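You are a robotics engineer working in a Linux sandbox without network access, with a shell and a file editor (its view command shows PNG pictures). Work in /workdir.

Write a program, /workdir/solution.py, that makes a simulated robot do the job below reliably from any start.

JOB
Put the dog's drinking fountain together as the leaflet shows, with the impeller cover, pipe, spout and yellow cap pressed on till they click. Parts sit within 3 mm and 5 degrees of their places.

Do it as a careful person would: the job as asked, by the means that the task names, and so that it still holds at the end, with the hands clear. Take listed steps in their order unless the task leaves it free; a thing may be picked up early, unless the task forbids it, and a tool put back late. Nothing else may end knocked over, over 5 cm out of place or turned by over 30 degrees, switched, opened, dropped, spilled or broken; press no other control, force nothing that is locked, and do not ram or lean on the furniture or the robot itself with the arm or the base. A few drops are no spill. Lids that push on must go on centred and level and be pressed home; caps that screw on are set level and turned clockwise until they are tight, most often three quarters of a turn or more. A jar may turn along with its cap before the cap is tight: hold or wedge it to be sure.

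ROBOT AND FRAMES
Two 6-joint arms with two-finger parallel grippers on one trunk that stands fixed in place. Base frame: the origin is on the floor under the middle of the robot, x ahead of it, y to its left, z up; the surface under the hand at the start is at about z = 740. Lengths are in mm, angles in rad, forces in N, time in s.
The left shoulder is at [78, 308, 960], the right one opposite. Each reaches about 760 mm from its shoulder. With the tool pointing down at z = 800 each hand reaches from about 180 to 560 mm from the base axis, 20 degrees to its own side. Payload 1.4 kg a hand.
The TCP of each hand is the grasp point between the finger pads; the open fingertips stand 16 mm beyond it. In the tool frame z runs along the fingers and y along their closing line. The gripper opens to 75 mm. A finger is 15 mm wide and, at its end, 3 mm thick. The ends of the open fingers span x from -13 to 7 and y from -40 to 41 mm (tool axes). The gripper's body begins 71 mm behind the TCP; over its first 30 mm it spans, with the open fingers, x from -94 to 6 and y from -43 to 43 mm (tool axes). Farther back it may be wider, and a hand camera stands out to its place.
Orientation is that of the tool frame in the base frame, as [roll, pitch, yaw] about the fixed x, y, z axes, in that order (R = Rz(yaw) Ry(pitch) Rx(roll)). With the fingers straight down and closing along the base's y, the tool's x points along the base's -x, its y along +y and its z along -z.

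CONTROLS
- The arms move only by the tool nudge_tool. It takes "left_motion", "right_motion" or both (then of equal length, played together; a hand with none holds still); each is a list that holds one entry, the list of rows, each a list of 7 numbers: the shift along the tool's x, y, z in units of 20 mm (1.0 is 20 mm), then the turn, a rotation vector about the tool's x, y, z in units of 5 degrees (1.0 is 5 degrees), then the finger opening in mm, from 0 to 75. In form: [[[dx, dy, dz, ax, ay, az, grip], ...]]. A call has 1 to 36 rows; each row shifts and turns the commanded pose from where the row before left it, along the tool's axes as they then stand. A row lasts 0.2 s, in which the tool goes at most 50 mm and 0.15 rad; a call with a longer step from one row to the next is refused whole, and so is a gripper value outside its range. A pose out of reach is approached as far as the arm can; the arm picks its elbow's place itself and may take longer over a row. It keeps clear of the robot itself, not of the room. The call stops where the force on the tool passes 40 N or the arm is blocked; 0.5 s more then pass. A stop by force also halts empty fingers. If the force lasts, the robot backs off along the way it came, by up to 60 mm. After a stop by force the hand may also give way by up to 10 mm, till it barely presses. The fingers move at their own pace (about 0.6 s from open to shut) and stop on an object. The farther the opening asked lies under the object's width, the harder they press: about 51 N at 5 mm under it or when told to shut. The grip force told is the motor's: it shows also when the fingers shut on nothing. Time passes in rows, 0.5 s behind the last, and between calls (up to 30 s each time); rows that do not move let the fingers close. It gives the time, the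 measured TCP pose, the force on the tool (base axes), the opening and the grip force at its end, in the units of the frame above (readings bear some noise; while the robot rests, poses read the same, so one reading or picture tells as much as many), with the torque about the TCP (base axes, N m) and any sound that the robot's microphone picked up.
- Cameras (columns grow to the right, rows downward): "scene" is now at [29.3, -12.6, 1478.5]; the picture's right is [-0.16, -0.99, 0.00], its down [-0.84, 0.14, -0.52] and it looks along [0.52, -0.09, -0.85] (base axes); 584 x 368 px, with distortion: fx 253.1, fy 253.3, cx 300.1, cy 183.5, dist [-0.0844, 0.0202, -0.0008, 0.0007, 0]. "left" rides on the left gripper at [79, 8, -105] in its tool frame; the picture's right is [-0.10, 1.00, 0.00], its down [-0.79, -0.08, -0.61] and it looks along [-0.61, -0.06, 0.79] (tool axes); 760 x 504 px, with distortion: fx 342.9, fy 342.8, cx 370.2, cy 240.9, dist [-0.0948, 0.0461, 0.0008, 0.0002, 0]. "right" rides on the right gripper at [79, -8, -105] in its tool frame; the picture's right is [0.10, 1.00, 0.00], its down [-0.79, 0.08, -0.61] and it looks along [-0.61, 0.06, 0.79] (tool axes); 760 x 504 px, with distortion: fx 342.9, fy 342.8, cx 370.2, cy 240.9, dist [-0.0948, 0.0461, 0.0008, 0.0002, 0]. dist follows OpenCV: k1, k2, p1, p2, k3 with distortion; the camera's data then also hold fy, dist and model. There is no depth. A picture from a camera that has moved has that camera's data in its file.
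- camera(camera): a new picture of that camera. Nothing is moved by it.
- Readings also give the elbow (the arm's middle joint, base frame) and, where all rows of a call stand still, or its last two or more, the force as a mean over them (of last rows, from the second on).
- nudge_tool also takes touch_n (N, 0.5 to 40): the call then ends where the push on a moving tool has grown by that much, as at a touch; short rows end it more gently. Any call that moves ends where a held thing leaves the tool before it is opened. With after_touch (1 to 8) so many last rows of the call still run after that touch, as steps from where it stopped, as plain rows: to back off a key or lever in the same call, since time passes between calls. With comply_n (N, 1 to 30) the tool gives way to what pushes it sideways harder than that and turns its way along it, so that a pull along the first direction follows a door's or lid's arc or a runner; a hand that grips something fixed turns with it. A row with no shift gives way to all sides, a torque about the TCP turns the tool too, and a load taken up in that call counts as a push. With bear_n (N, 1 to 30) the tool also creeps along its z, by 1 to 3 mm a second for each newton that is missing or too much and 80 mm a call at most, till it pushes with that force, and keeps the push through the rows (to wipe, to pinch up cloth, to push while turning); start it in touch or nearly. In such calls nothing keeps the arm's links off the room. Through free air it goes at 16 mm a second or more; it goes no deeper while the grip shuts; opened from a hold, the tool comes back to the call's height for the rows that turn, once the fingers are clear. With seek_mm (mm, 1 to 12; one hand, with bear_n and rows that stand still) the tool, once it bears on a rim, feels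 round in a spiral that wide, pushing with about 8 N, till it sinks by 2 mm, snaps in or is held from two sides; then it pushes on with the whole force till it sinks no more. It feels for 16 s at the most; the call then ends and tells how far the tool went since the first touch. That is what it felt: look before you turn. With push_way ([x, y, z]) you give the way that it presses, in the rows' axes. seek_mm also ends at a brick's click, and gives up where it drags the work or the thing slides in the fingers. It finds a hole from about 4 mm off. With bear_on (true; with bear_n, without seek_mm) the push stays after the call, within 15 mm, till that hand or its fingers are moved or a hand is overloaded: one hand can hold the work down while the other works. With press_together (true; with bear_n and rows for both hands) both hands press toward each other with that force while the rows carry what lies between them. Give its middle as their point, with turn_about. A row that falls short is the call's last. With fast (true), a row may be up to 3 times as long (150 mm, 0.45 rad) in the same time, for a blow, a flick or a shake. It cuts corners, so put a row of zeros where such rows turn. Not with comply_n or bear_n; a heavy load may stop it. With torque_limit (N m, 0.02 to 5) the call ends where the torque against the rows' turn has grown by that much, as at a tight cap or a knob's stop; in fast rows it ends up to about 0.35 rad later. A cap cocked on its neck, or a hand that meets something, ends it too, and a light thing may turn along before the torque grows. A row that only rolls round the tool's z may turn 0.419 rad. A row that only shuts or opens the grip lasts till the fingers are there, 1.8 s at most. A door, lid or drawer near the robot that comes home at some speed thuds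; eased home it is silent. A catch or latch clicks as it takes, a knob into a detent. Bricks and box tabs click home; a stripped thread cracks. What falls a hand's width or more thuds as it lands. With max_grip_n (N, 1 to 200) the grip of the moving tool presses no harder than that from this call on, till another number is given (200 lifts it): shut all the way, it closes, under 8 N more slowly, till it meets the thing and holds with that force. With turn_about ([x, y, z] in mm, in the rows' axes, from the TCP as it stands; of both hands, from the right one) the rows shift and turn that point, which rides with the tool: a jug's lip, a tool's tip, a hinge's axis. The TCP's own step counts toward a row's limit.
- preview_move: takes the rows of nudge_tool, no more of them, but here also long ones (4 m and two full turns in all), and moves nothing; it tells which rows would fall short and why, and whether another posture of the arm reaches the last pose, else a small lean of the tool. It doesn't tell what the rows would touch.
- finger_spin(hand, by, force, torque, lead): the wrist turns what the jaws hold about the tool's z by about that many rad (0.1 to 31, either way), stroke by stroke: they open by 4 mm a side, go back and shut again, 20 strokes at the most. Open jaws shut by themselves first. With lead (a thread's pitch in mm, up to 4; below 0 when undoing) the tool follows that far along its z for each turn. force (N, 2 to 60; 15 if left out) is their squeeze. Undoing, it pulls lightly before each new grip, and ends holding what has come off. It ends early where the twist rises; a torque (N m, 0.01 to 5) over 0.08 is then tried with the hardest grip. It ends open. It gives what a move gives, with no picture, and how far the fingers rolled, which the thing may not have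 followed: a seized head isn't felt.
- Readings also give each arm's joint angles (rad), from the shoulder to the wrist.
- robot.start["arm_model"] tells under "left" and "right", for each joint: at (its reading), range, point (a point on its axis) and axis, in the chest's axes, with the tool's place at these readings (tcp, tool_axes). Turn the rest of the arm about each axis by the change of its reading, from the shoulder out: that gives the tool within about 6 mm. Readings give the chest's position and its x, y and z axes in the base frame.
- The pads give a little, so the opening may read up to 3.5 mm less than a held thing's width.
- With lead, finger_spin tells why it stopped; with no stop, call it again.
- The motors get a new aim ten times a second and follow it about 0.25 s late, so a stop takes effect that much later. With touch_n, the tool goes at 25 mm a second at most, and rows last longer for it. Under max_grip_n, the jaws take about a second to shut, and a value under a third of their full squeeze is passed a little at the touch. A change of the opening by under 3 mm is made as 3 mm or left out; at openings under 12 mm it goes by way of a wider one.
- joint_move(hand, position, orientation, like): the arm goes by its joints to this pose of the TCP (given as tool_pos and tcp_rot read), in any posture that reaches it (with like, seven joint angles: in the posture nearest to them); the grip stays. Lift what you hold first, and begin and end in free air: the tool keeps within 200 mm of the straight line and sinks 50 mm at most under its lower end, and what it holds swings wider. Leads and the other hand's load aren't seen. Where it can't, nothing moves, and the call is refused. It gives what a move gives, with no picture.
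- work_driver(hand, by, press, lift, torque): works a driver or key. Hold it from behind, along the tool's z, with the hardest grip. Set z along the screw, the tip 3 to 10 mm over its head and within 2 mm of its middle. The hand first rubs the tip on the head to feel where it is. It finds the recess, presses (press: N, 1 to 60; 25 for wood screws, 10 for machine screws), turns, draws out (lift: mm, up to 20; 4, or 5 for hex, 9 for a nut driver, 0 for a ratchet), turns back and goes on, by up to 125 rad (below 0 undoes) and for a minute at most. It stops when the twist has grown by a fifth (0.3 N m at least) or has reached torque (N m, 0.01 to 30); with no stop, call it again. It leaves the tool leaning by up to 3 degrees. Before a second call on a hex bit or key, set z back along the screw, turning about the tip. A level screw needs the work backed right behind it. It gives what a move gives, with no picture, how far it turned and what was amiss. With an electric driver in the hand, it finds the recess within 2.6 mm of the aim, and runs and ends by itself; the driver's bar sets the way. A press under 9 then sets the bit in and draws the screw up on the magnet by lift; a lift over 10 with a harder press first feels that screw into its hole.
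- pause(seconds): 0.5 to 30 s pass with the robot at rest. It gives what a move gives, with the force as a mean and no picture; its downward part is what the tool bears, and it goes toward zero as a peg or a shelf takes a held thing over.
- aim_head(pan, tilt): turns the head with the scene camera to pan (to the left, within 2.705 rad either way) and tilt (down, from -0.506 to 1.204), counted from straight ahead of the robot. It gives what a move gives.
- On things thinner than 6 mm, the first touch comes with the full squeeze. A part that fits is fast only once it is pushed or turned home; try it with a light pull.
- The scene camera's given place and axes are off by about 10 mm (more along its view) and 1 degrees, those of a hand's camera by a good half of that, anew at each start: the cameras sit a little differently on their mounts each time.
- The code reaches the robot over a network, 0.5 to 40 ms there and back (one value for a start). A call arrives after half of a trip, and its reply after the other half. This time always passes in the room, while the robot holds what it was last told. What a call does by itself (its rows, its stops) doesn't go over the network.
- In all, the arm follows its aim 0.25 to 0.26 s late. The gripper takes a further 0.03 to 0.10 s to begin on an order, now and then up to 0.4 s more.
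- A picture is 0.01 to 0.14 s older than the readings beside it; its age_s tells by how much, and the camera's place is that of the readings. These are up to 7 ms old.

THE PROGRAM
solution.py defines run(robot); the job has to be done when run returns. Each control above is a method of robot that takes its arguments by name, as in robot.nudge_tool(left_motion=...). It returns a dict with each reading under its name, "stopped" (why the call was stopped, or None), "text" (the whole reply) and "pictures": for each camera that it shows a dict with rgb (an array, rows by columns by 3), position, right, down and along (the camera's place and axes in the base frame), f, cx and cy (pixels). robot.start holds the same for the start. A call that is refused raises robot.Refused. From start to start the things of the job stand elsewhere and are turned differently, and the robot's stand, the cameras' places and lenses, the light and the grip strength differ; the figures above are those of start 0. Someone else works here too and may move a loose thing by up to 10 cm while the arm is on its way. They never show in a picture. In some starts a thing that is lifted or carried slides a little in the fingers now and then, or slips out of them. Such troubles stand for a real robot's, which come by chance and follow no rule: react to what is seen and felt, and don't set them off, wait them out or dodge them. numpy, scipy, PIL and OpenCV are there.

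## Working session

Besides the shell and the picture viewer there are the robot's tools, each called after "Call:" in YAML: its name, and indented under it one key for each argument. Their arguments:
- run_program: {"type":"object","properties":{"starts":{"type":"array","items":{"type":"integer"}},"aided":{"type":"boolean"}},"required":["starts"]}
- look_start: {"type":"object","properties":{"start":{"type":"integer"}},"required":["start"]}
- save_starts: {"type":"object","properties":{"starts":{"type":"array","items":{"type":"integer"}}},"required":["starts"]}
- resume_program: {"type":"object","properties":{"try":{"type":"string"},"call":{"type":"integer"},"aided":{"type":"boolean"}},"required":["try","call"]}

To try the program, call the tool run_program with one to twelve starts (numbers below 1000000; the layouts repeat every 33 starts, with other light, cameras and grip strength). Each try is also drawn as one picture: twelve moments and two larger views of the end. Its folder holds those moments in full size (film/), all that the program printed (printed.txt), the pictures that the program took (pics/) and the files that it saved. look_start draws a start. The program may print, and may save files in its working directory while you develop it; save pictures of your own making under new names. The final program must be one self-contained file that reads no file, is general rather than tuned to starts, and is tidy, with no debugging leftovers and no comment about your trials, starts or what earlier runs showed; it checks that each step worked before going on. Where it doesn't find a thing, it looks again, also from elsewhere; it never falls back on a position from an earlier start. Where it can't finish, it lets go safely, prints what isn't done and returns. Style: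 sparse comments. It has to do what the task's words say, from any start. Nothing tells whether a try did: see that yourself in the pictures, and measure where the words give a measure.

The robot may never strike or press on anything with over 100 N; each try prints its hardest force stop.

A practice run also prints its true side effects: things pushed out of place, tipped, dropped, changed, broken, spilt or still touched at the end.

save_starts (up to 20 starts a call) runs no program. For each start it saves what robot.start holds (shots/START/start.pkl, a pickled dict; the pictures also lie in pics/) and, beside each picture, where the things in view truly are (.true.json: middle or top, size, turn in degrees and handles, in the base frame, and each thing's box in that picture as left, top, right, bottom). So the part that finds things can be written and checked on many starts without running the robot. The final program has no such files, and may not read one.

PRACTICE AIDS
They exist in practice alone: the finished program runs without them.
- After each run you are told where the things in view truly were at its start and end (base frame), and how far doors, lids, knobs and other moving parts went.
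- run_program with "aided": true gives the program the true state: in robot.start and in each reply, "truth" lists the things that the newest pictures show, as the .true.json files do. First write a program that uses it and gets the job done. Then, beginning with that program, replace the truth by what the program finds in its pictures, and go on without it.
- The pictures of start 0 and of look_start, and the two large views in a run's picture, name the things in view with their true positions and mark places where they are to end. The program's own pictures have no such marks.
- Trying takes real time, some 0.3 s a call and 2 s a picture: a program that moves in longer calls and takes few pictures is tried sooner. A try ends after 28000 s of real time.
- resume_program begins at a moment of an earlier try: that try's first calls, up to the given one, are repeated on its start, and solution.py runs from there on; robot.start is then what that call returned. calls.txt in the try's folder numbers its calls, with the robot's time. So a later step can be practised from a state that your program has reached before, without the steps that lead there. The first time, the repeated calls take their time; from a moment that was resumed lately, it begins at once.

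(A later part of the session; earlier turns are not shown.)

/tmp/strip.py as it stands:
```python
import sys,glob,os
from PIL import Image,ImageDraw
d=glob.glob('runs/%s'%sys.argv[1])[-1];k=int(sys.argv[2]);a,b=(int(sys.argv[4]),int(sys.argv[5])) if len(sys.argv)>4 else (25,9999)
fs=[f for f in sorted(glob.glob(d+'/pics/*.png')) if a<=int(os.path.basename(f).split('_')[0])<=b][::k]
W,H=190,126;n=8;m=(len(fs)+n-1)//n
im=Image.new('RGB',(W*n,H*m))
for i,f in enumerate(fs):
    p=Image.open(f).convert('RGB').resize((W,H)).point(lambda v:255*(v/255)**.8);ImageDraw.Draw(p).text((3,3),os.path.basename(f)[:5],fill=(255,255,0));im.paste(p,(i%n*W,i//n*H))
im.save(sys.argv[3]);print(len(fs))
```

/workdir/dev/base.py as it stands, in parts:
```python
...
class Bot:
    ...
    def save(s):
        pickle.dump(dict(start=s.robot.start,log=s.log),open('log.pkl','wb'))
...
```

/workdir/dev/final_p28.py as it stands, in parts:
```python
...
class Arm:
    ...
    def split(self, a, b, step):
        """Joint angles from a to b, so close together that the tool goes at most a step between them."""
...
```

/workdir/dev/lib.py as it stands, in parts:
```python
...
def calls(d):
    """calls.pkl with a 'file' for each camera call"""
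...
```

Call:
run_program:
  starts: [1083,1084,1085,1086,1087,1088,1089,1090,1091,1092,1093,1094]

```text
start 1083: the program ran to its end; ended at 446 s after 437 calls; force stops 0; side effects: none; picture: runs/067_start1083/film.png
truly, at the start (base frame, mm): fountain basin middle [375.0, -40.0, 786.0], turned -57.0 degrees; pump motor middle [267.0, 192.0, 760.0], turned -46.0 degrees; pump impeller middle [381.0, 148.0, 763.0], turned -86.0 degrees; foam ring middle [274.0, -264.0, 761.0], turned -103.0 degrees; filter plate middle [502.0, 345.0, 761.0], turned 16.0 degrees; carbon filter middle [275.0, 349.0, 758.0], turned 136.0 degrees; carbon filter middle [288.0, 283.0, 758.0], turned -2.0 degrees; drinking dish middle [362.0, -436.0, 762.0], turned -175.0 degrees; impeller cover middle [441.0, 152.0, 764.0], turned -86.0 degrees; riser pipe middle [505.0, 157.0, 788.0], turned -86.0 degrees; dome spout middle [528.0, -329.0, 760.0], turned 68.0 degrees; spout cap middle [370.0, -254.0, 757.0], turned -30.0 degrees; drying board middle [398.0, 259.0, 744.0], turned -86.0 degrees; drying board middle [390.0, -338.0, 744.0], turned -89.0 degrees; leaflet middle [670.0, -58.0, 873.0], turned -86.0 degrees
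truly, at the end (base frame, mm): fountain basin middle [374.0, -41.0, 786.0], turned -57.0 degrees; filter plate middle [374.0, -41.0, 818.0], turned -41.0 degrees; carbon filter middle [335.0, -8.0, 819.0], turned 48.0 degrees; carbon filter middle [413.0, -74.0, 819.0], turned 11.0 degrees; drinking dish middle [374.0, -41.0, 839.0], turned -119.0 degrees; riser pipe middle [374.0, -41.0, 830.0], turned -133.0 degrees; dome spout middle [374.0, -41.0, 870.0], turned 101.0 degrees; spout cap middle [374.0, -41.0, 884.0], turned 48.0 degrees; drying board middle [390.0, -338.0, 744.0], turned -89.0 degrees; drying board middle [398.0, 259.0, 744.0], turned -86.0 degrees

start 1084: the program ran to its end; ended at 503 s after 526 calls; force stops 0; side effects: none; picture: runs/067_start1084/film.png
truly, at the start (base frame, mm): fountain basin middle [451.0, -71.0, 786.0], turned -96.0 degrees; pump motor middle [305.0, 150.0, 763.0], turned -93.0 degrees; pump impeller middle [362.0, 96.0, 763.0], turned -91.0 degrees; foam ring middle [333.0, -238.0, 759.0], turned -162.0 degrees; filter plate middle [514.0, 262.0, 761.0], turned -77.0 degrees; carbon filter middle [269.0, 311.0, 758.0], turned 23.0 degrees; carbon filter middle [360.0, 219.0, 758.0], turned -138.0 degrees; drinking dish middle [501.0, -473.0, 760.0], turned -48.0 degrees; impeller cover middle [436.0, 73.0, 764.0], turned -178.0 degrees; riser pipe middle [487.0, 94.0, 788.0], turned -91.0 degrees; dome spout middle [296.0, -388.0, 763.0], turned 163.0 degrees; spout cap middle [469.0, -300.0, 757.0], turned -140.0 degrees; drying board middle [389.0, 205.0, 744.0], turned -91.0 degrees; drying board middle [402.0, -376.0, 744.0], turned -84.0 degrees; leaflet middle [684.0, -92.0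, 873.0], turned -93.0 degrees
truly, at the end (base frame, mm): fountain basin middle [456.0, -74.0, 786.0], turned -93.0 degrees; filter plate middle [457.0, -75.0, 818.0], turned -125.0 degrees; carbon filter middle [426.0, -118.0, 819.0], turned -101.0 degrees; drinking dish middle [456.0, -74.0, 839.0], turned 9.0 degrees; riser pipe middle [457.0, -74.0, 830.0], turned -108.0 degrees; dome spout middle [457.0, -74.0, 870.0], turned -129.0 degrees; spout cap middle [457.0, -74.0, 884.0], turned -108.0 degrees; drying board middle [402.0, -376.0, 744.0], turned -84.0 degrees; drying board middle [389.0, 205.0, 744.0], turned -91.0 degrees

start 1085: the program ran to its end; ended at 517 s after 471 calls; force stops 0; side effects: none; picture: runs/067_start1085/film.png
truly, at the start (base frame, mm): fountain basin middle [383.0, -25.0, 786.0], turned -83.0 degrees; pump motor middle [291.0, 183.0, 763.0], turned 165.0 degrees; pump impeller middle [320.0, 126.0, 763.0], turned 61.0 degrees; foam ring middle [288.0, -259.0, 760.0], turned -116.0 degrees; filter plate middle [485.0, 378.0, 761.0], turned -129.0 degrees; carbon filter middle [259.0, 383.0, 756.0], turned -51.0 degrees; carbon filter middle [298.0, 250.0, 758.0], turned -86.0 degrees; drinking dish middle [511.0, -417.0, 760.0], turned 121.0 degrees; impeller cover middle [432.0, 194.0, 764.0], turned 175.0 degrees; riser pipe middle [505.0, 153.0, 788.0], turned -86.0 degrees; dome spout middle [508.0, -207.0, 763.0], turned -61.0 degrees; spout cap middle [419.0, -226.0, 757.0], turned -131.0 degrees; drying board middle [398.0, 257.0, 744.0], turned -86.0 degrees; drying board middle [417.0, -323.0, 744.0], turned -91.0 degrees
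truly, at the end (base frame, mm): fountain basin middle [383.0, -25.0, 786.0], turned -83.0 degrees; filter plate middle [383.0, -25.0, 818.0], turned -176.0 degrees; carbon filter middle [331.0, -29.0, 819.0], turned -89.0 degrees; carbon filter middle [436.0, -21.0, 819.0], turned -76.0 degrees; drinking dish middle [383.0, -25.0, 839.0], turned -161.0 degrees; riser pipe middle [383.0, -25.0, 830.0], turned -113.0 degrees; dome spout middle [383.0, -25.0, 870.0], turned -95.0 degrees; spout cap middle [383.0, -25.0, 884.0], turned -122.0 degrees; drying board middle [417.0, -323.0, 744.0], turned -91.0 degrees; drying board middle [398.0, 257.0, 744.0], turned -86.0 degrees

start 1086: the program ran to its end; ended at 395 s after 381 calls; force stops 0; side effects: none; picture: runs/067_start1086/film.png
truly, at the start (base frame, mm): fountain basin middle [449.0, -93.0, 786.0], turned 176.0 degrees; pump motor middle [388.0, 104.0, 763.0], turned -89.0 degrees; pump impeller middle [458.0, 101.0, 763.0], turned -89.0 degrees; foam ring middle [406.0, -252.0, 761.0], turned -3.0 degrees; filter plate middle [547.0, 293.0, 761.0], turned 24.0 degrees; carbon filter middle [364.0, 336.0, 758.0], turned -25.0 degrees; carbon filter middle [381.0, 162.0, 758.0], turned 10.0 degrees; drinking dish middle [501.0, -480.0, 762.0], turned -1.0 degrees; impeller cover middle [518.0, 102.0, 764.0], turned -89.0 degrees; riser pipe middle [583.0, 104.0, 788.0], turned -89.0 degrees; dome spout middle [570.0, -257.0, 763.0], turned 133.0 degrees; spout cap middle [549.0, -345.0, 757.0], turned 87.0 degrees; drying board middle [480.0, 211.0, 744.0], turned -89.0 degrees; drying board middle [505.0, -376.0, 744.0], turned -87.0 degrees
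truly, at the end (base frame, mm): fountain basin middle [449.0, -93.0, 786.0], turned 176.0 degrees; filter plate middle [449.0, -93.0, 818.0], turned -25.0 degrees; carbon filter middle [402.0, -71.0, 819.0], turned -77.0 degrees; carbon filter middle [496.0, -115.0, 820.0], turned -51.0 degrees; drinking dish middle [449.0, -92.0, 839.0], turned 42.0 degrees; riser pipe middle [449.0, -93.0, 830.0], turned -117.0 degrees; dome spout middle [449.0, -93.0, 870.0], turned 152.0 degrees; spout cap middle [449.0, -93.0, 884.0], turned 117.0 degrees; drying board middle [505.0, -376.0, 744.0], turned -87.0 degrees; drying board middle [480.0, 211.0, 744.0], turned -89.0 degrees

start 1087: the program ran to its end; ended at 482 s after 463 calls; force stops 0; side effects: none; picture: runs/067_start1087/film.png
truly, at the start (base frame, mm): fountain basin middle [468.0, -38.0, 786.0], turned 92.0 degrees; pump motor middle [465.0, 202.0, 763.0], turned -169.0 degrees; pump impeller middle [418.0, 186.0, 763.0], turned -78.0 degrees; foam ring middle [421.0, -221.0, 761.0], turned -175.0 degrees; filter plate middle [487.0, 354.0, 761.0], turned -163.0 degrees; carbon filter middle [330.0, 323.0, 758.0], turned 30.0 degrees; carbon filter middle [339.0, 225.0, 758.0], turned -96.0 degrees; drinking dish middle [491.0, -443.0, 760.0], turned 73.0 degrees; impeller cover middle [505.0, 130.0, 760.0], turned -172.0 degrees; riser pipe middle [555.0, 174.0, 788.0], turned -84.0 degrees; dome spout middle [301.0, -214.0, 761.0], turned -177.0 degrees; spout cap middle [332.0, -306.0, 757.0], turned 163.0 degrees; drying board middle [434.0, -329.0, 744.0], turned -90.0 degrees; drying board middle [444.0, 273.0, 744.0], turned -84.0 degrees
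truly, at the end (base frame, mm): fountain basin middle [468.0, -38.0, 786.0], turned 92.0 degrees; filter plate middle [468.0, -38.0, 818.0], turned 151.0 degrees; carbon filter middle [423.0, -13.0, 819.0], turned -16.0 degrees; carbon filter middle [513.0, -63.0, 819.0], turned -110.0 degrees; drinking dish middle [468.0, -38.0, 839.0], turned 132.0 degrees; riser pipe middle [468.0, -38.0, 830.0], turned -109.0 degrees; dome spout middle [468.0, -38.0, 870.0], turned -19.0 degrees; spout cap middle [468.0, -38.0, 884.0], turned -165.0 degrees; drying board middle [434.0, -329.0, 744.0], turned -90.0 degrees; drying board middle [444.0, 273.0, 744.0], turned -84.0 degrees

start 1088: the program ran to its end; ended at 444 s after 423 calls; force stops 1, the hardest at 40 N; side effects: none; picture: runs/067_start1088/film.png
truly, at the start (base frame, mm): fountain basin middle [457.0, -111.0, 786.0], turned -172.0 degrees; pump motor middle [448.0, 87.0, 763.0], turned 3.0 degrees; pump impeller middle [430.0, 241.0, 763.0], turned -175.0 degrees; foam ring middle [381.0, -362.0, 760.0], turned 37.0 degrees; filter plate middle [593.0, 275.0, 761.0], turned -165.0 degrees; carbon filter middle [421.0, 173.0, 758.0], turned 37.0 degrees; carbon filter middle [538.0, 66.0, 758.0], turned 17.0 degrees; drinking dish middle [612.0, -458.0, 760.0], turned -26.0 degrees; impeller cover middle [392.0, 80.0, 764.0], turned 112.0 degrees; riser pipe middle [589.0, 72.0, 788.0], turned -88.0 degrees; dome spout middle [604.0, -276.0, 763.0], turned -89.0 degrees; spout cap middle [524.0, -291.0, 757.0], turned -127.0 degrees; drying board middle [511.0, -383.0, 744.0], turned -89.0 degrees; drying board middle [485.0, 178.0, 744.0], turned -88.0 degrees
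truly, at the end (base frame, mm): fountain basin middle [457.0, -111.0, 786.0], turned -172.0 degrees; filter plate middle [458.0, -111.0, 818.0], turned 148.0 degrees; carbon filter middle [502.0, -138.0, 819.0], turned -1.0 degrees; carbon filter middle [415.0, -83.0, 819.0], turned -4.0 degrees; drinking dish middle [458.0, -111.0, 839.0], turned 11.0 degrees; riser pipe middle [458.0, -111.0, 830.0], turned -109.0 degrees; dome spout middle [458.0, -111.0, 870.0], turned -75.0 degrees; spout cap middle [458.0, -111.0, 884.0], turned -66.0 degrees; drying board middle [511.0, -383.0, 744.0], turned -89.0 degrees; drying board middle [485.0, 178.0, 744.0], turned -88.0 degrees

start 1089: the program ran to its end; ended at 453 s after 427 calls; force stops 0; side effects: none; picture: runs/067_start1089/film.png
truly, at the start (base frame, mm): fountain basin middle [507.0, -131.0, 786.0], turned 164.0 degrees; pump motor middle [379.0, 74.0, 763.0], turned 5.0 degrees; pump impeller middle [376.0, 177.0, 763.0], turned 167.0 degrees; foam ring middle [433.0, -373.0, 761.0], turned -26.0 degrees; filter plate middle [579.0, 255.0, 761.0], turned -89.0 degrees; carbon filter middle [365.0, 269.0, 755.0], turned -129.0 degrees; carbon filter middle [440.0, 157.0, 758.0], turned -91.0 degrees; drinking dish middle [525.0, -552.0, 762.0], turned -17.0 degrees; impeller cover middle [530.0, 45.0, 764.0], turned -91.0 degrees; riser pipe middle [595.0, 44.0, 788.0], turned -91.0 degrees; dome spout middle [587.0, -329.0, 763.0], turned -91.0 degrees; drying board middle [491.0, -433.0, 744.0], turned -91.0 degrees; drying board middle [497.0, 156.0, 744.0], turned -91.0 degrees
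truly, at the end (base frame, mm): fountain basin middle [508.0, -131.0, 786.0], turned 164.0 degrees; carbon filter middle [480.0, -176.0, 819.0], turned -160.0 degrees; drinking dish middle [508.0, -132.0, 839.0], turned 33.0 degrees; dome spout middle [509.0, -132.0, 870.0], turned -45.0 degrees; spout cap middle [509.0, -132.0, 884.0], turned -164.0 degrees; drying board middle [491.0, -433.0, 744.0], turned -91.0 degrees; drying board middle [497.0, 156.0, 744.0], turned -91.0 degrees

start 1090: the program ran to its end; ended at 448 s after 449 calls; force stops 0; side effects: none; picture: runs/067_start1090/film.png
truly, at the start (base frame, mm): fountain basin middle [516.0, -87.0, 786.0], turned 70.0 degrees; pump motor middle [361.0, 129.0, 763.0], turned -172.0 degrees; pump impeller middle [410.0, 109.0, 763.0], turned -91.0 degrees; foam ring middle [401.0, -284.0, 761.0], turned 149.0 degrees; filter plate middle [551.0, 298.0, 761.0], turned -67.0 degrees; carbon filter middle [378.0, 301.0, 758.0], turned -92.0 degrees; carbon filter middle [375.0, 211.0, 758.0], turned -92.0 degrees; drinking dish middle [577.0, -459.0, 760.0], turned -96.0 degrees; impeller cover middle [521.0, 98.0, 764.0], turned -178.0 degrees; riser pipe middle [571.0, 95.0, 788.0], turned -92.0 degrees; dome spout middle [612.0, -291.0, 761.0], turned 68.0 degrees; spout cap middle [365.0, -383.0, 757.0], turned -60.0 degrees; drying board middle [475.0, 208.0, 744.0], turned -92.0 degrees; drying board middle [480.0, -375.0, 744.0], turned -89.0 degrees
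truly, at the end (base frame, mm): fountain basin middle [516.0, -87.0, 786.0], turned 70.0 degrees; filter plate middle [517.0, -86.0, 818.0], turned -96.0 degrees; carbon filter middle [522.0, -34.0, 819.0], turned -127.0 degrees; drinking dish middle [517.0, -87.0, 839.0], turned -60.0 degrees; riser pipe middle [518.0, -87.0, 830.0], turned -109.0 degrees; dome spout middle [518.0, -87.0, 870.0], turned 104.0 degrees; spout cap middle [518.0, -87.0, 884.0], turned -9.0 degrees; drying board middle [480.0, -375.0, 744.0], turned -89.0 degrees; drying board middle [475.0, 208.0, 744.0], turned -92.0 degrees

start 1091: the program ran to its end; ended at 405 s after 397 calls; force stops 0; side effects: none; picture: runs/067_start1091/film.png
truly, at the start (base frame, mm): fountain basin middle [405.0, -82.0, 786.0], turned 23.0 degrees; pump motor middle [329.0, 115.0, 763.0], turned 140.0 degrees; pump impeller middle [460.0, 105.0, 763.0], turned 9.0 degrees; foam ring middle [337.0, -290.0, 759.0], turned 82.0 degrees; filter plate middle [539.0, 301.0, 761.0], turned -25.0 degrees; carbon filter middle [356.0, 301.0, 758.0], turned -5.0 degrees; carbon filter middle [373.0, 190.0, 758.0], turned -123.0 degrees; drinking dish middle [509.0, -502.0, 762.0], turned 31.0 degrees; impeller cover middle [549.0, 139.0, 764.0], turned 66.0 degrees; riser pipe middle [539.0, 90.0, 788.0], turned -90.0 degrees; dome spout middle [493.0, -304.0, 763.0], turned 114.0 degrees; spout cap middle [347.0, -405.0, 757.0], turned -114.0 degrees; drying board middle [439.0, 200.0, 744.0], turned -90.0 degrees; drying board middle [469.0, -408.0, 744.0], turned -92.0 degrees
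truly, at the end (base frame, mm): fountain basin middle [405.0, -82.0, 786.0], turned 24.0 degrees; filter plate middle [406.0, -83.0, 818.0], turned -70.0 degrees; carbon filter middle [388.0, -34.0, 819.0], turned -86.0 degrees; drinking dish middle [405.0, -82.0, 839.0], turned 91.0 degrees; riser pipe middle [406.0, -83.0, 830.0], turned -122.0 degrees; dome spout middle [406.0, -83.0, 870.0], turned 156.0 degrees; spout cap middle [406.0, -83.0, 884.0], turned -59.0 degrees; drying board middle [469.0, -408.0, 744.0], turned -92.0 degrees; drying board middle [439.0, 200.0, 744.0], turned -90.0 degrees

start 1092: the program ran to its end; ended at 446 s after 425 calls; force stops 0; side effects: none; picture: runs/067_start1092/film.png
truly, at the start (base frame, mm): fountain basin middle [479.0, -80.0, 786.0], turned 102.0 degrees; pump motor middle [376.0, 112.0, 760.0], turned 144.0 degrees; pump impeller middle [489.0, 115.0, 763.0], turned -84.0 degrees; foam ring middle [366.0, -430.0, 761.0], turned -83.0 degrees; filter plate middle [570.0, 312.0, 761.0], turned 32.0 degrees; carbon filter middle [364.0, 339.0, 758.0], turned 142.0 degrees; carbon filter middle [390.0, 245.0, 758.0], turned -48.0 degrees; drinking dish middle [572.0, -474.0, 761.0], turned 46.0 degrees; impeller cover middle [532.0, 134.0, 764.0], turned -166.0 degrees; riser pipe middle [613.0, 129.0, 788.0], turned -84.0 degrees; dome spout middle [540.0, -276.0, 763.0], turned -26.0 degrees; spout cap middle [461.0, -303.0, 757.0], turned -122.0 degrees; drying board middle [501.0, 227.0, 744.0], turned -84.0 degrees; drying board middle [475.0, -402.0, 744.0], turned -86.0 degrees
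truly, at the end (base frame, mm): fountain basin middle [479.0, -80.0, 786.0], turned 102.0 degrees; filter plate middle [479.0, -80.0, 818.0], turned -14.0 degrees; carbon filter middle [428.0, -68.0, 819.0], turned 95.0 degrees; carbon filter middle [531.0, -93.0, 819.0], turned -73.0 degrees; drinking dish middle [479.0, -80.0, 839.0], turned 93.0 degrees; riser pipe middle [479.0, -80.0, 830.0], turned -130.0 degrees; dome spout middle [479.0, -80.0, 870.0], turned 1.0 degrees; spout cap middle [479.0, -80.0, 884.0], turned -104.0 degrees; drying board middle [475.0, -402.0, 744.0], turned -86.0 degrees; drying board middle [501.0, 227.0, 744.0], turned -84.0 degrees

start 1093: the program ran to its end; ended at 434 s after 415 calls; force stops 0; side effects: none; picture: runs/067_start1093/film.png
truly, at the start (base frame, mm): fountain basin middle [486.0, 33.0, 786.0], turned -176.0 degrees; pump motor middle [323.0, 217.0, 763.0], turned 109.0 degrees; pump impeller middle [404.0, 224.0, 763.0], turned 63.0 degrees; foam ring middle [339.0, -200.0, 761.0], turned 141.0 degrees; filter plate middle [528.0, 409.0, 761.0], turned -151.0 degrees; carbon filter middle [344.0, 440.0, 758.0], turned 79.0 degrees; carbon filter middle [312.0, 346.0, 755.0], turned -177.0 degrees; drinking dish middle [393.0, -405.0, 762.0], turned 172.0 degrees; impeller cover middle [499.0, 230.0, 764.0], turned -141.0 degrees; riser pipe middle [544.0, 202.0, 788.0], turned -92.0 degrees; dome spout middle [533.0, -229.0, 763.0], turned -96.0 degrees; spout cap middle [511.0, -136.0, 748.0], turned -77.0 degrees; drying board middle [447.0, 315.0, 744.0], turned -92.0 degrees; drying board middle [428.0, -323.0, 744.0], turned -96.0 degrees
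truly, at the end (base frame, mm): fountain basin middle [486.0, 33.0, 786.0], turned -176.0 degrees; drinking dish middle [487.0, 33.0, 839.0], turned -141.0 degrees; dome spout middle [486.0, 32.0, 870.0], turned -73.0 degrees; spout cap middle [486.0, 32.0, 884.0], turned -65.0 degrees; drying board middle [428.0, -323.0, 744.0], turned -96.0 degrees; drying board middle [447.0, 315.0, 744.0], turned -92.0 degrees

start 1094: the program ran to its end; ended at 492 s after 483 calls; force stops 0; side effects: none; picture: runs/067_start1094/film.png
truly, at the start (base frame, mm): fountain basin middle [502.0, -106.0, 786.0], turned -88.0 degrees; pump motor middle [338.0, 63.0, 760.0], turned 27.0 degrees; pump impeller middle [401.0, 123.0, 763.0], turned -98.0 degrees; foam ring middle [342.0, -250.0, 759.0], turned 74.0 degrees; filter plate middle [516.0, 294.0, 761.0], turned -151.0 degrees; carbon filter middle [343.0, 334.0, 758.0], turned 74.0 degrees; carbon filter middle [321.0, 151.0, 756.0], turned -139.0 degrees; drinking dish middle [524.0, -487.0, 760.0], turned -159.0 degrees; impeller cover middle [499.0, 100.0, 764.0], turned 73.0 degrees; riser pipe middle [551.0, 91.0, 788.0], turned -92.0 degrees; dome spout middle [522.0, -292.0, 763.0], turned -92.0 degrees; spout cap middle [313.0, -416.0, 757.0], turned -40.0 degrees; drying board middle [456.0, 205.0, 744.0], turned -92.0 degrees; drying board middle [424.0, -395.0, 744.0], turned -92.0 degrees; leaflet middle [728.0, -110.0, 873.0], turned -89.0 degrees
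truly, at the end (base frame, mm): fountain basin middle [502.0, -106.0, 786.0], turned -88.0 degrees; filter plate middle [501.0, -106.0, 818.0], turned 172.0 degrees; carbon filter middle [553.0, -114.0, 819.0], turned -38.0 degrees; carbon filter middle [450.0, -99.0, 819.0], turned 136.0 degrees; drinking dish middle [502.0, -106.0, 839.0], turned -108.0 degrees; dome spout middle [502.0, -107.0, 870.0], turned 102.0 degrees; spout cap middle [502.0, -107.0, 884.0], turned 13.0 degrees; drying board middle [424.0, -395.0, 744.0], turned -92.0 degrees; drying board middle [456.0, 205.0, 744.0], turned -92.0 degrees
```

```bash
cd /workdir && cmp solution.py dev/final_p28.py && cmp solution.py runs/067_start1094/solution.py && echo same; for d in runs/067_*; do echo "${d: -4} printed $(wc -c < $d/printed.txt) resyncs: $(grep joint_move $d/calls.txt | awk '{print $1}' | tr '\n' ' ') long pauses: $(awk '{if($4=="pause" && $2-t>1.9) printf "%s ",$1; t=$2}' $d/calls.txt)"; done; python /tmp/hid.py 067 /tmp/h67.png
```

```text
same
1083 printed 0 resyncs: 2 15  long pauses: 
1084 printed 0 resyncs: 2 15  long pauses: 
1085 printed 0 resyncs: 2 15 156  long pauses: 153 163 
1086 printed 0 resyncs: 2 15  long pauses: 
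1087 printed 0 resyncs: 2 15  long pauses: 
1088 printed 0 resyncs: 2 15 85 356  long pauses: 
1089 printed 0 resyncs: 2 15 198 249  long pauses: 124 
1090 printed 0 resyncs: 2 11 17 334 388  long pauses: 331 
1091 printed 0 resyncs: 2 15 107  long pauses: 
1092 printed 0 resyncs: 2 15 186  long pauses: 111 
1093 printed 0 resyncs: 2 15  long pauses: 
1094 printed 0 resyncs: 2 15  long pauses: 432 
```

View /tmp/h67.png

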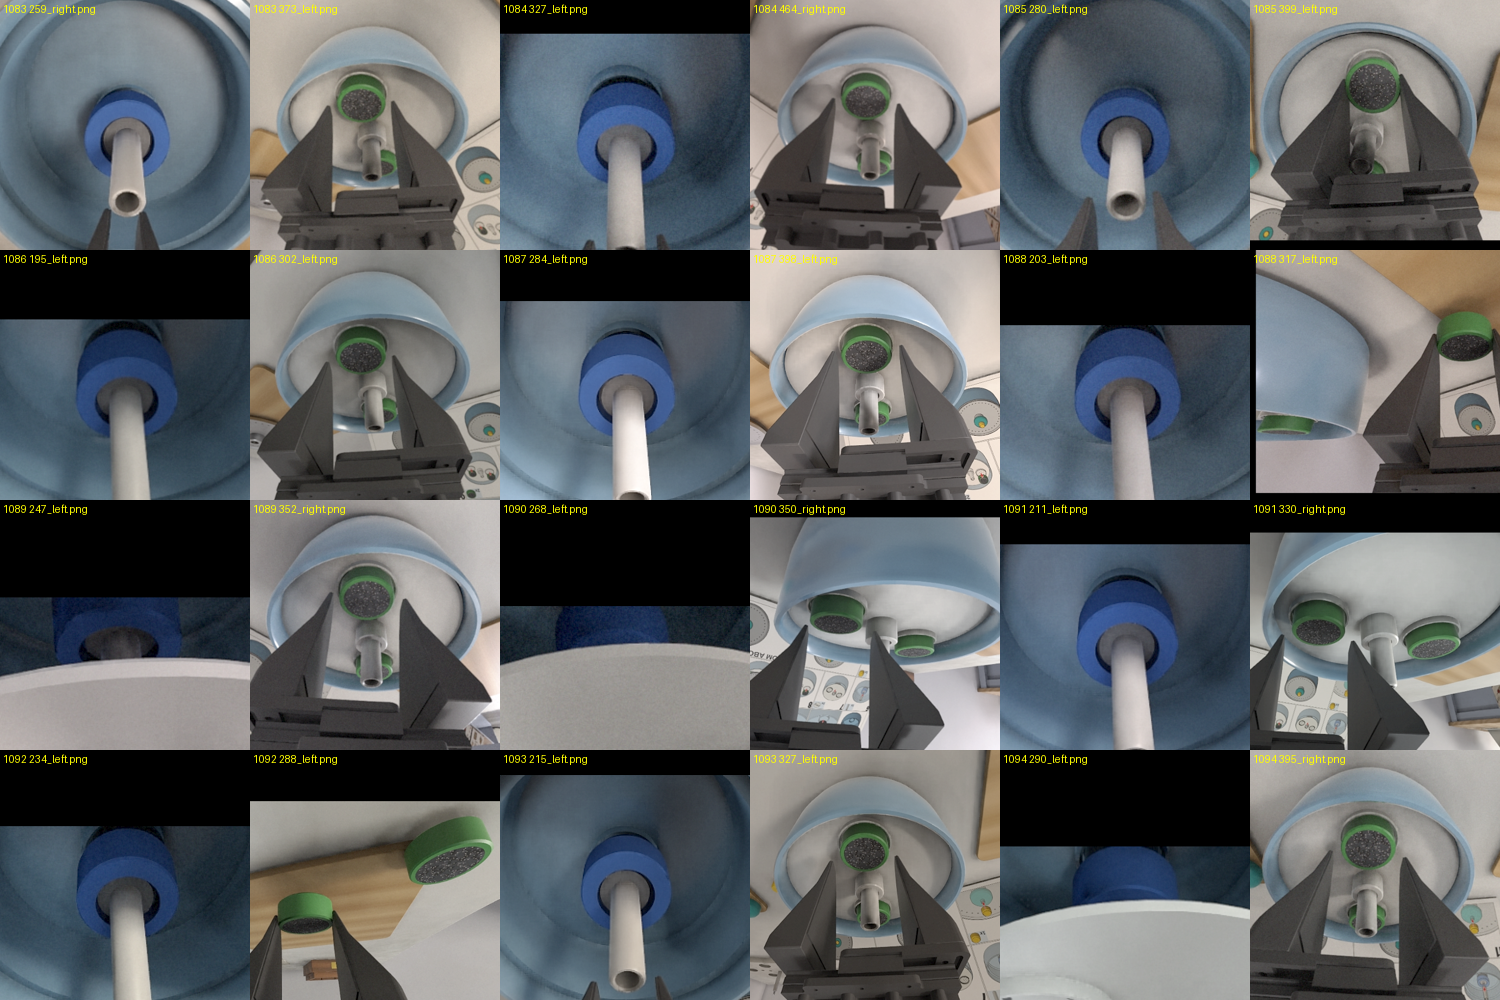

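```bash
cd /workdir && cat > /tmp/at.py <<'EOF'
import sys,glob,os
from PIL import Image,ImageDraw
rows=[]
for spec in sys.argv[2:]:
    s,c,b=spec.split(':');c=int(c);b=int(b)
    d=glob.glob('runs/*_start%s'%s)[-1]
    cams=[int(l.split()[0]) for l in open(d+'/calls.txt') if l.split()[3]=='camera']
    fs=[f for f in sorted(glob.glob(d+'/pics/*.png')) if not os.path.basename(f).startswith('000')]
    assert len(cams)==len(fs),(len(cams),len(fs))
    k=sum(x<c for x in cams)
    rows.append([(s,cams[i],fs[i]) for i in range(k-b,min(k-b+6,len(fs)))])
W,H=253,168
im=Image.new('RGB',(W*6,H*len(rows)))
for j,r in enumerate(rows):
    for i,(s,c,f) in enumerate(r):
        p=Image.open(f).convert('RGB').resize((W,H)).point(lambda v:255*(v/255)**.8);ImageDraw.Draw(p).text((3,3),'%s call %d'%(s,c),fill=(255,255,0));im.paste(p,(i*W,j*H))
im.save(sys.argv[1])
EOF
python /tmp/at.py /tmp/a.png 1085:153:3 1085:175:3 1089:124:3 1090:331:3 1092:111:3 1094:432:3 1088:85:3 1088:356:3 1089:198:2 1090:222:3 1094:250:3
```

```text
(no output)
```

View /tmp/a.png

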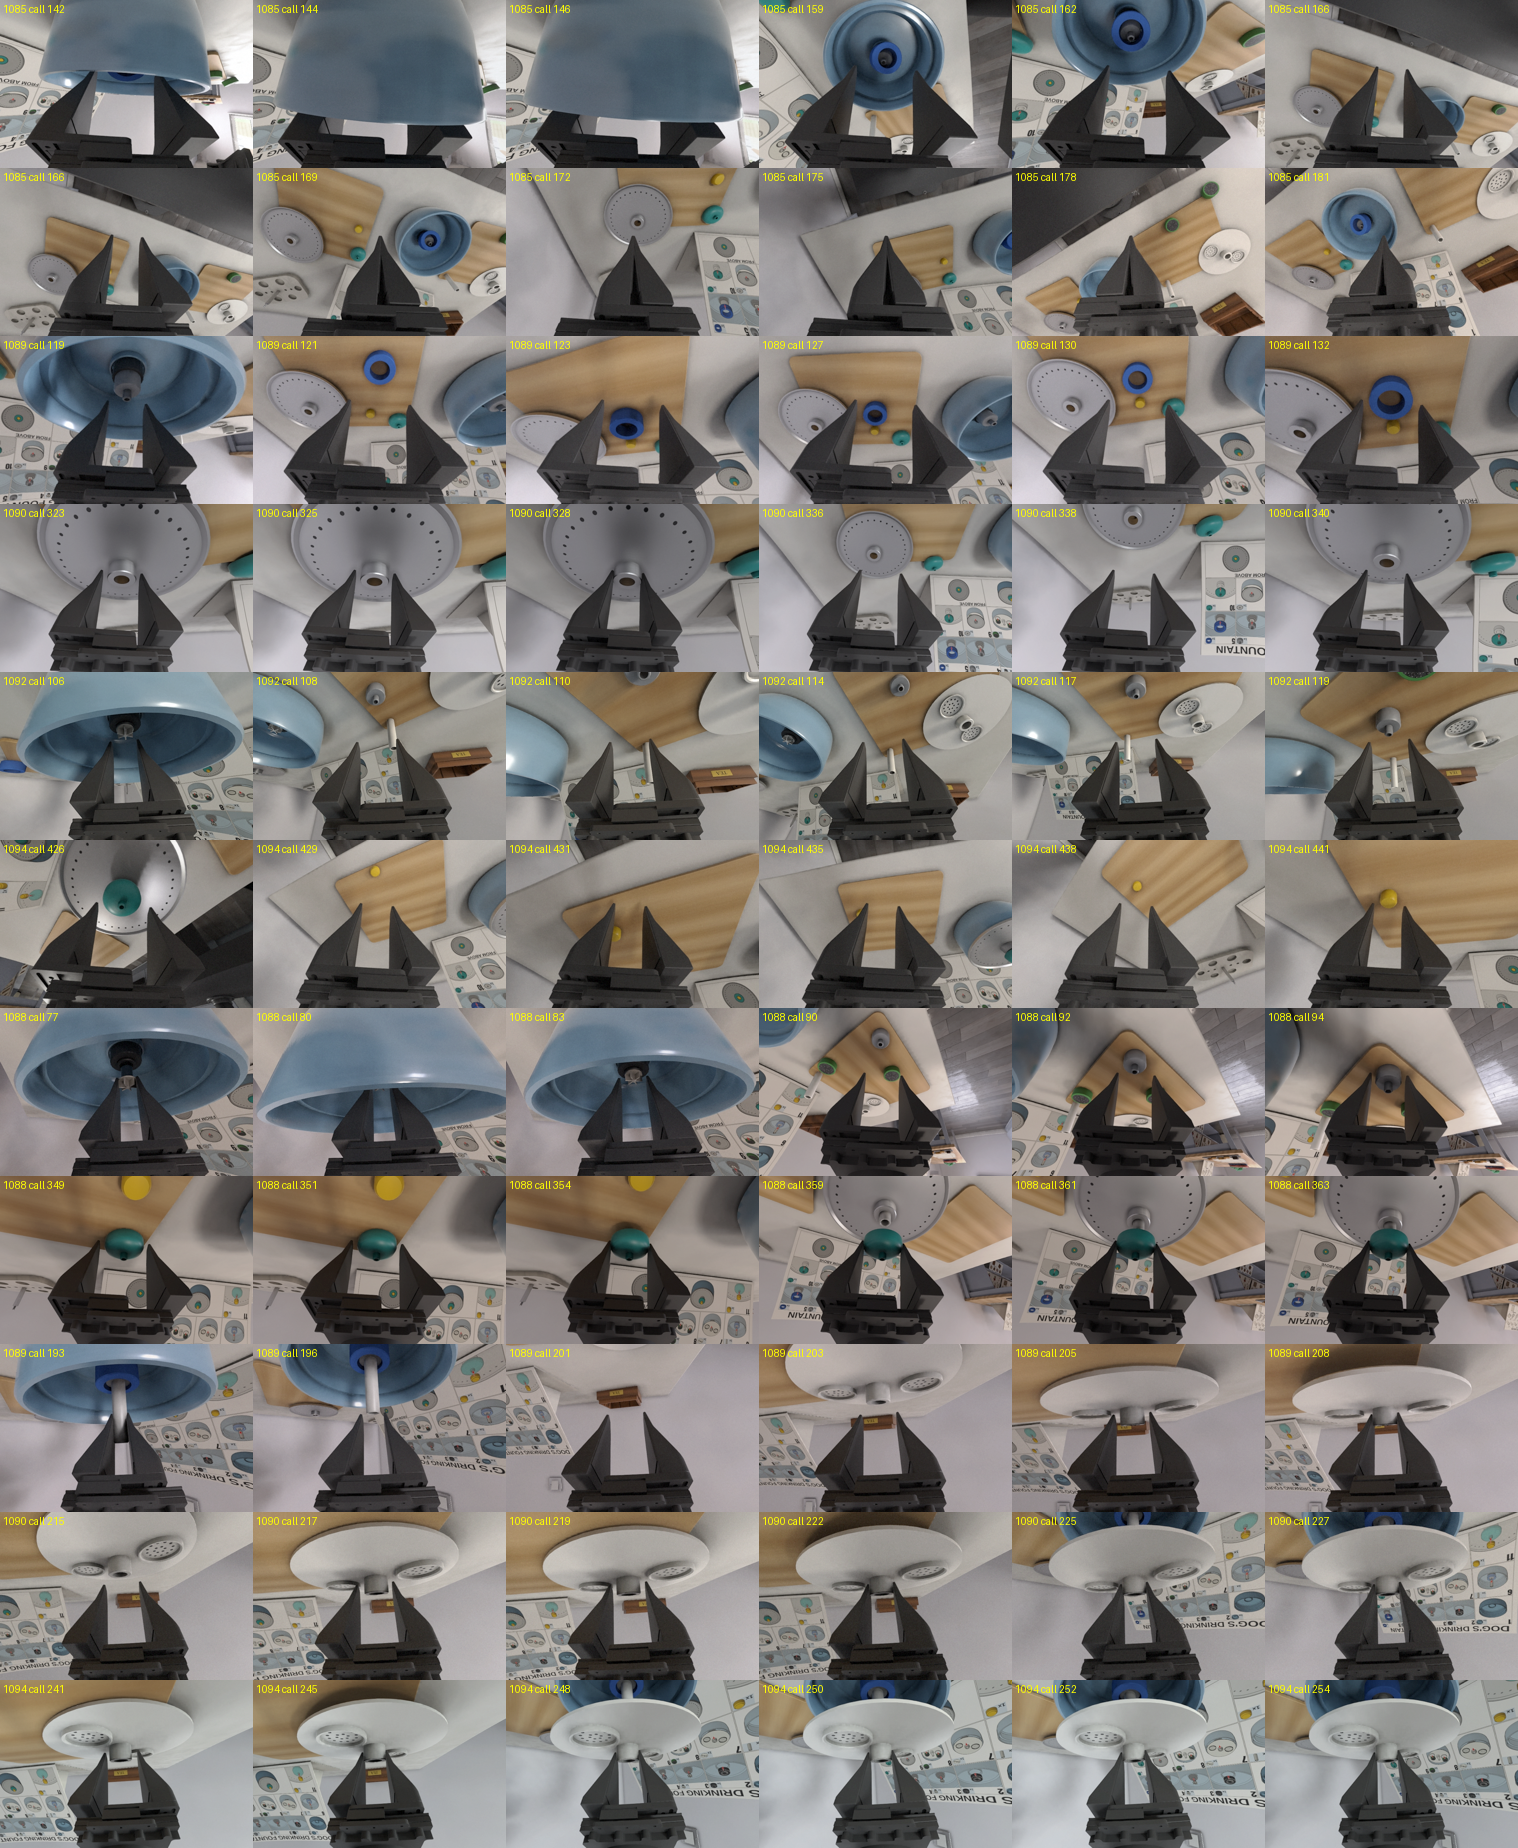

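```bash
cd /workdir && python /tmp/at.py /tmp/a.png 1090:211:5 1094:234:5 && python /tmp/strip.py 067_start1084 2 /tmp/s1.png 25 330 && python /tmp/strip.py 067_start1085 2 /tmp/s2.png 125 270 && python - <<'EOF'
from PIL import Image
ims=[Image.open(f) for f in ('/tmp/a.png','/tmp/s1.png','/tmp/s2.png')]
o=Image.new('RGB',(1520,sum(i.height+8 for i in ims)));y=0
for i in ims: o.paste(i,(0,y));y+=i.height+8
o.save('/tmp/all.png')
EOF
```

```text
48
23
```

View /tmp/all.png

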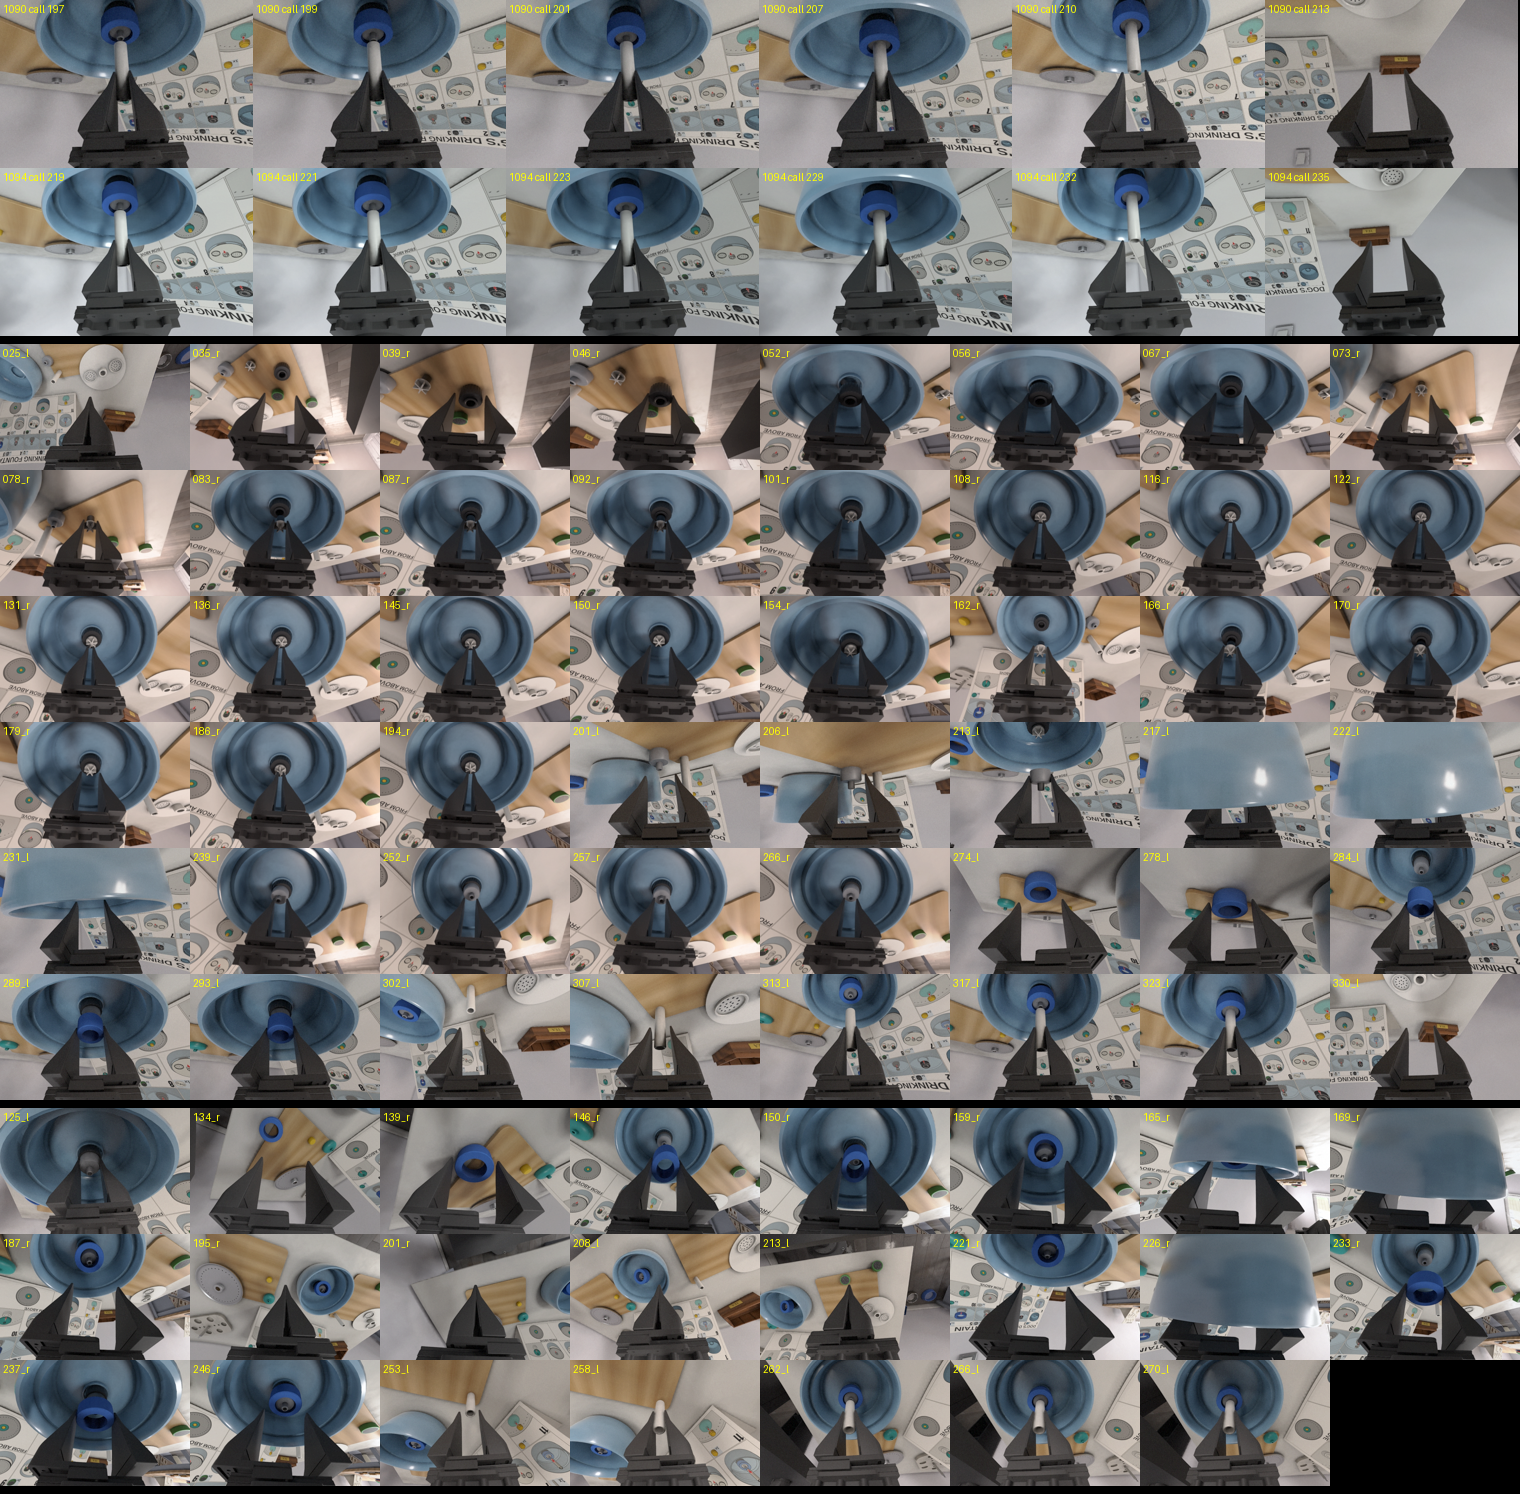

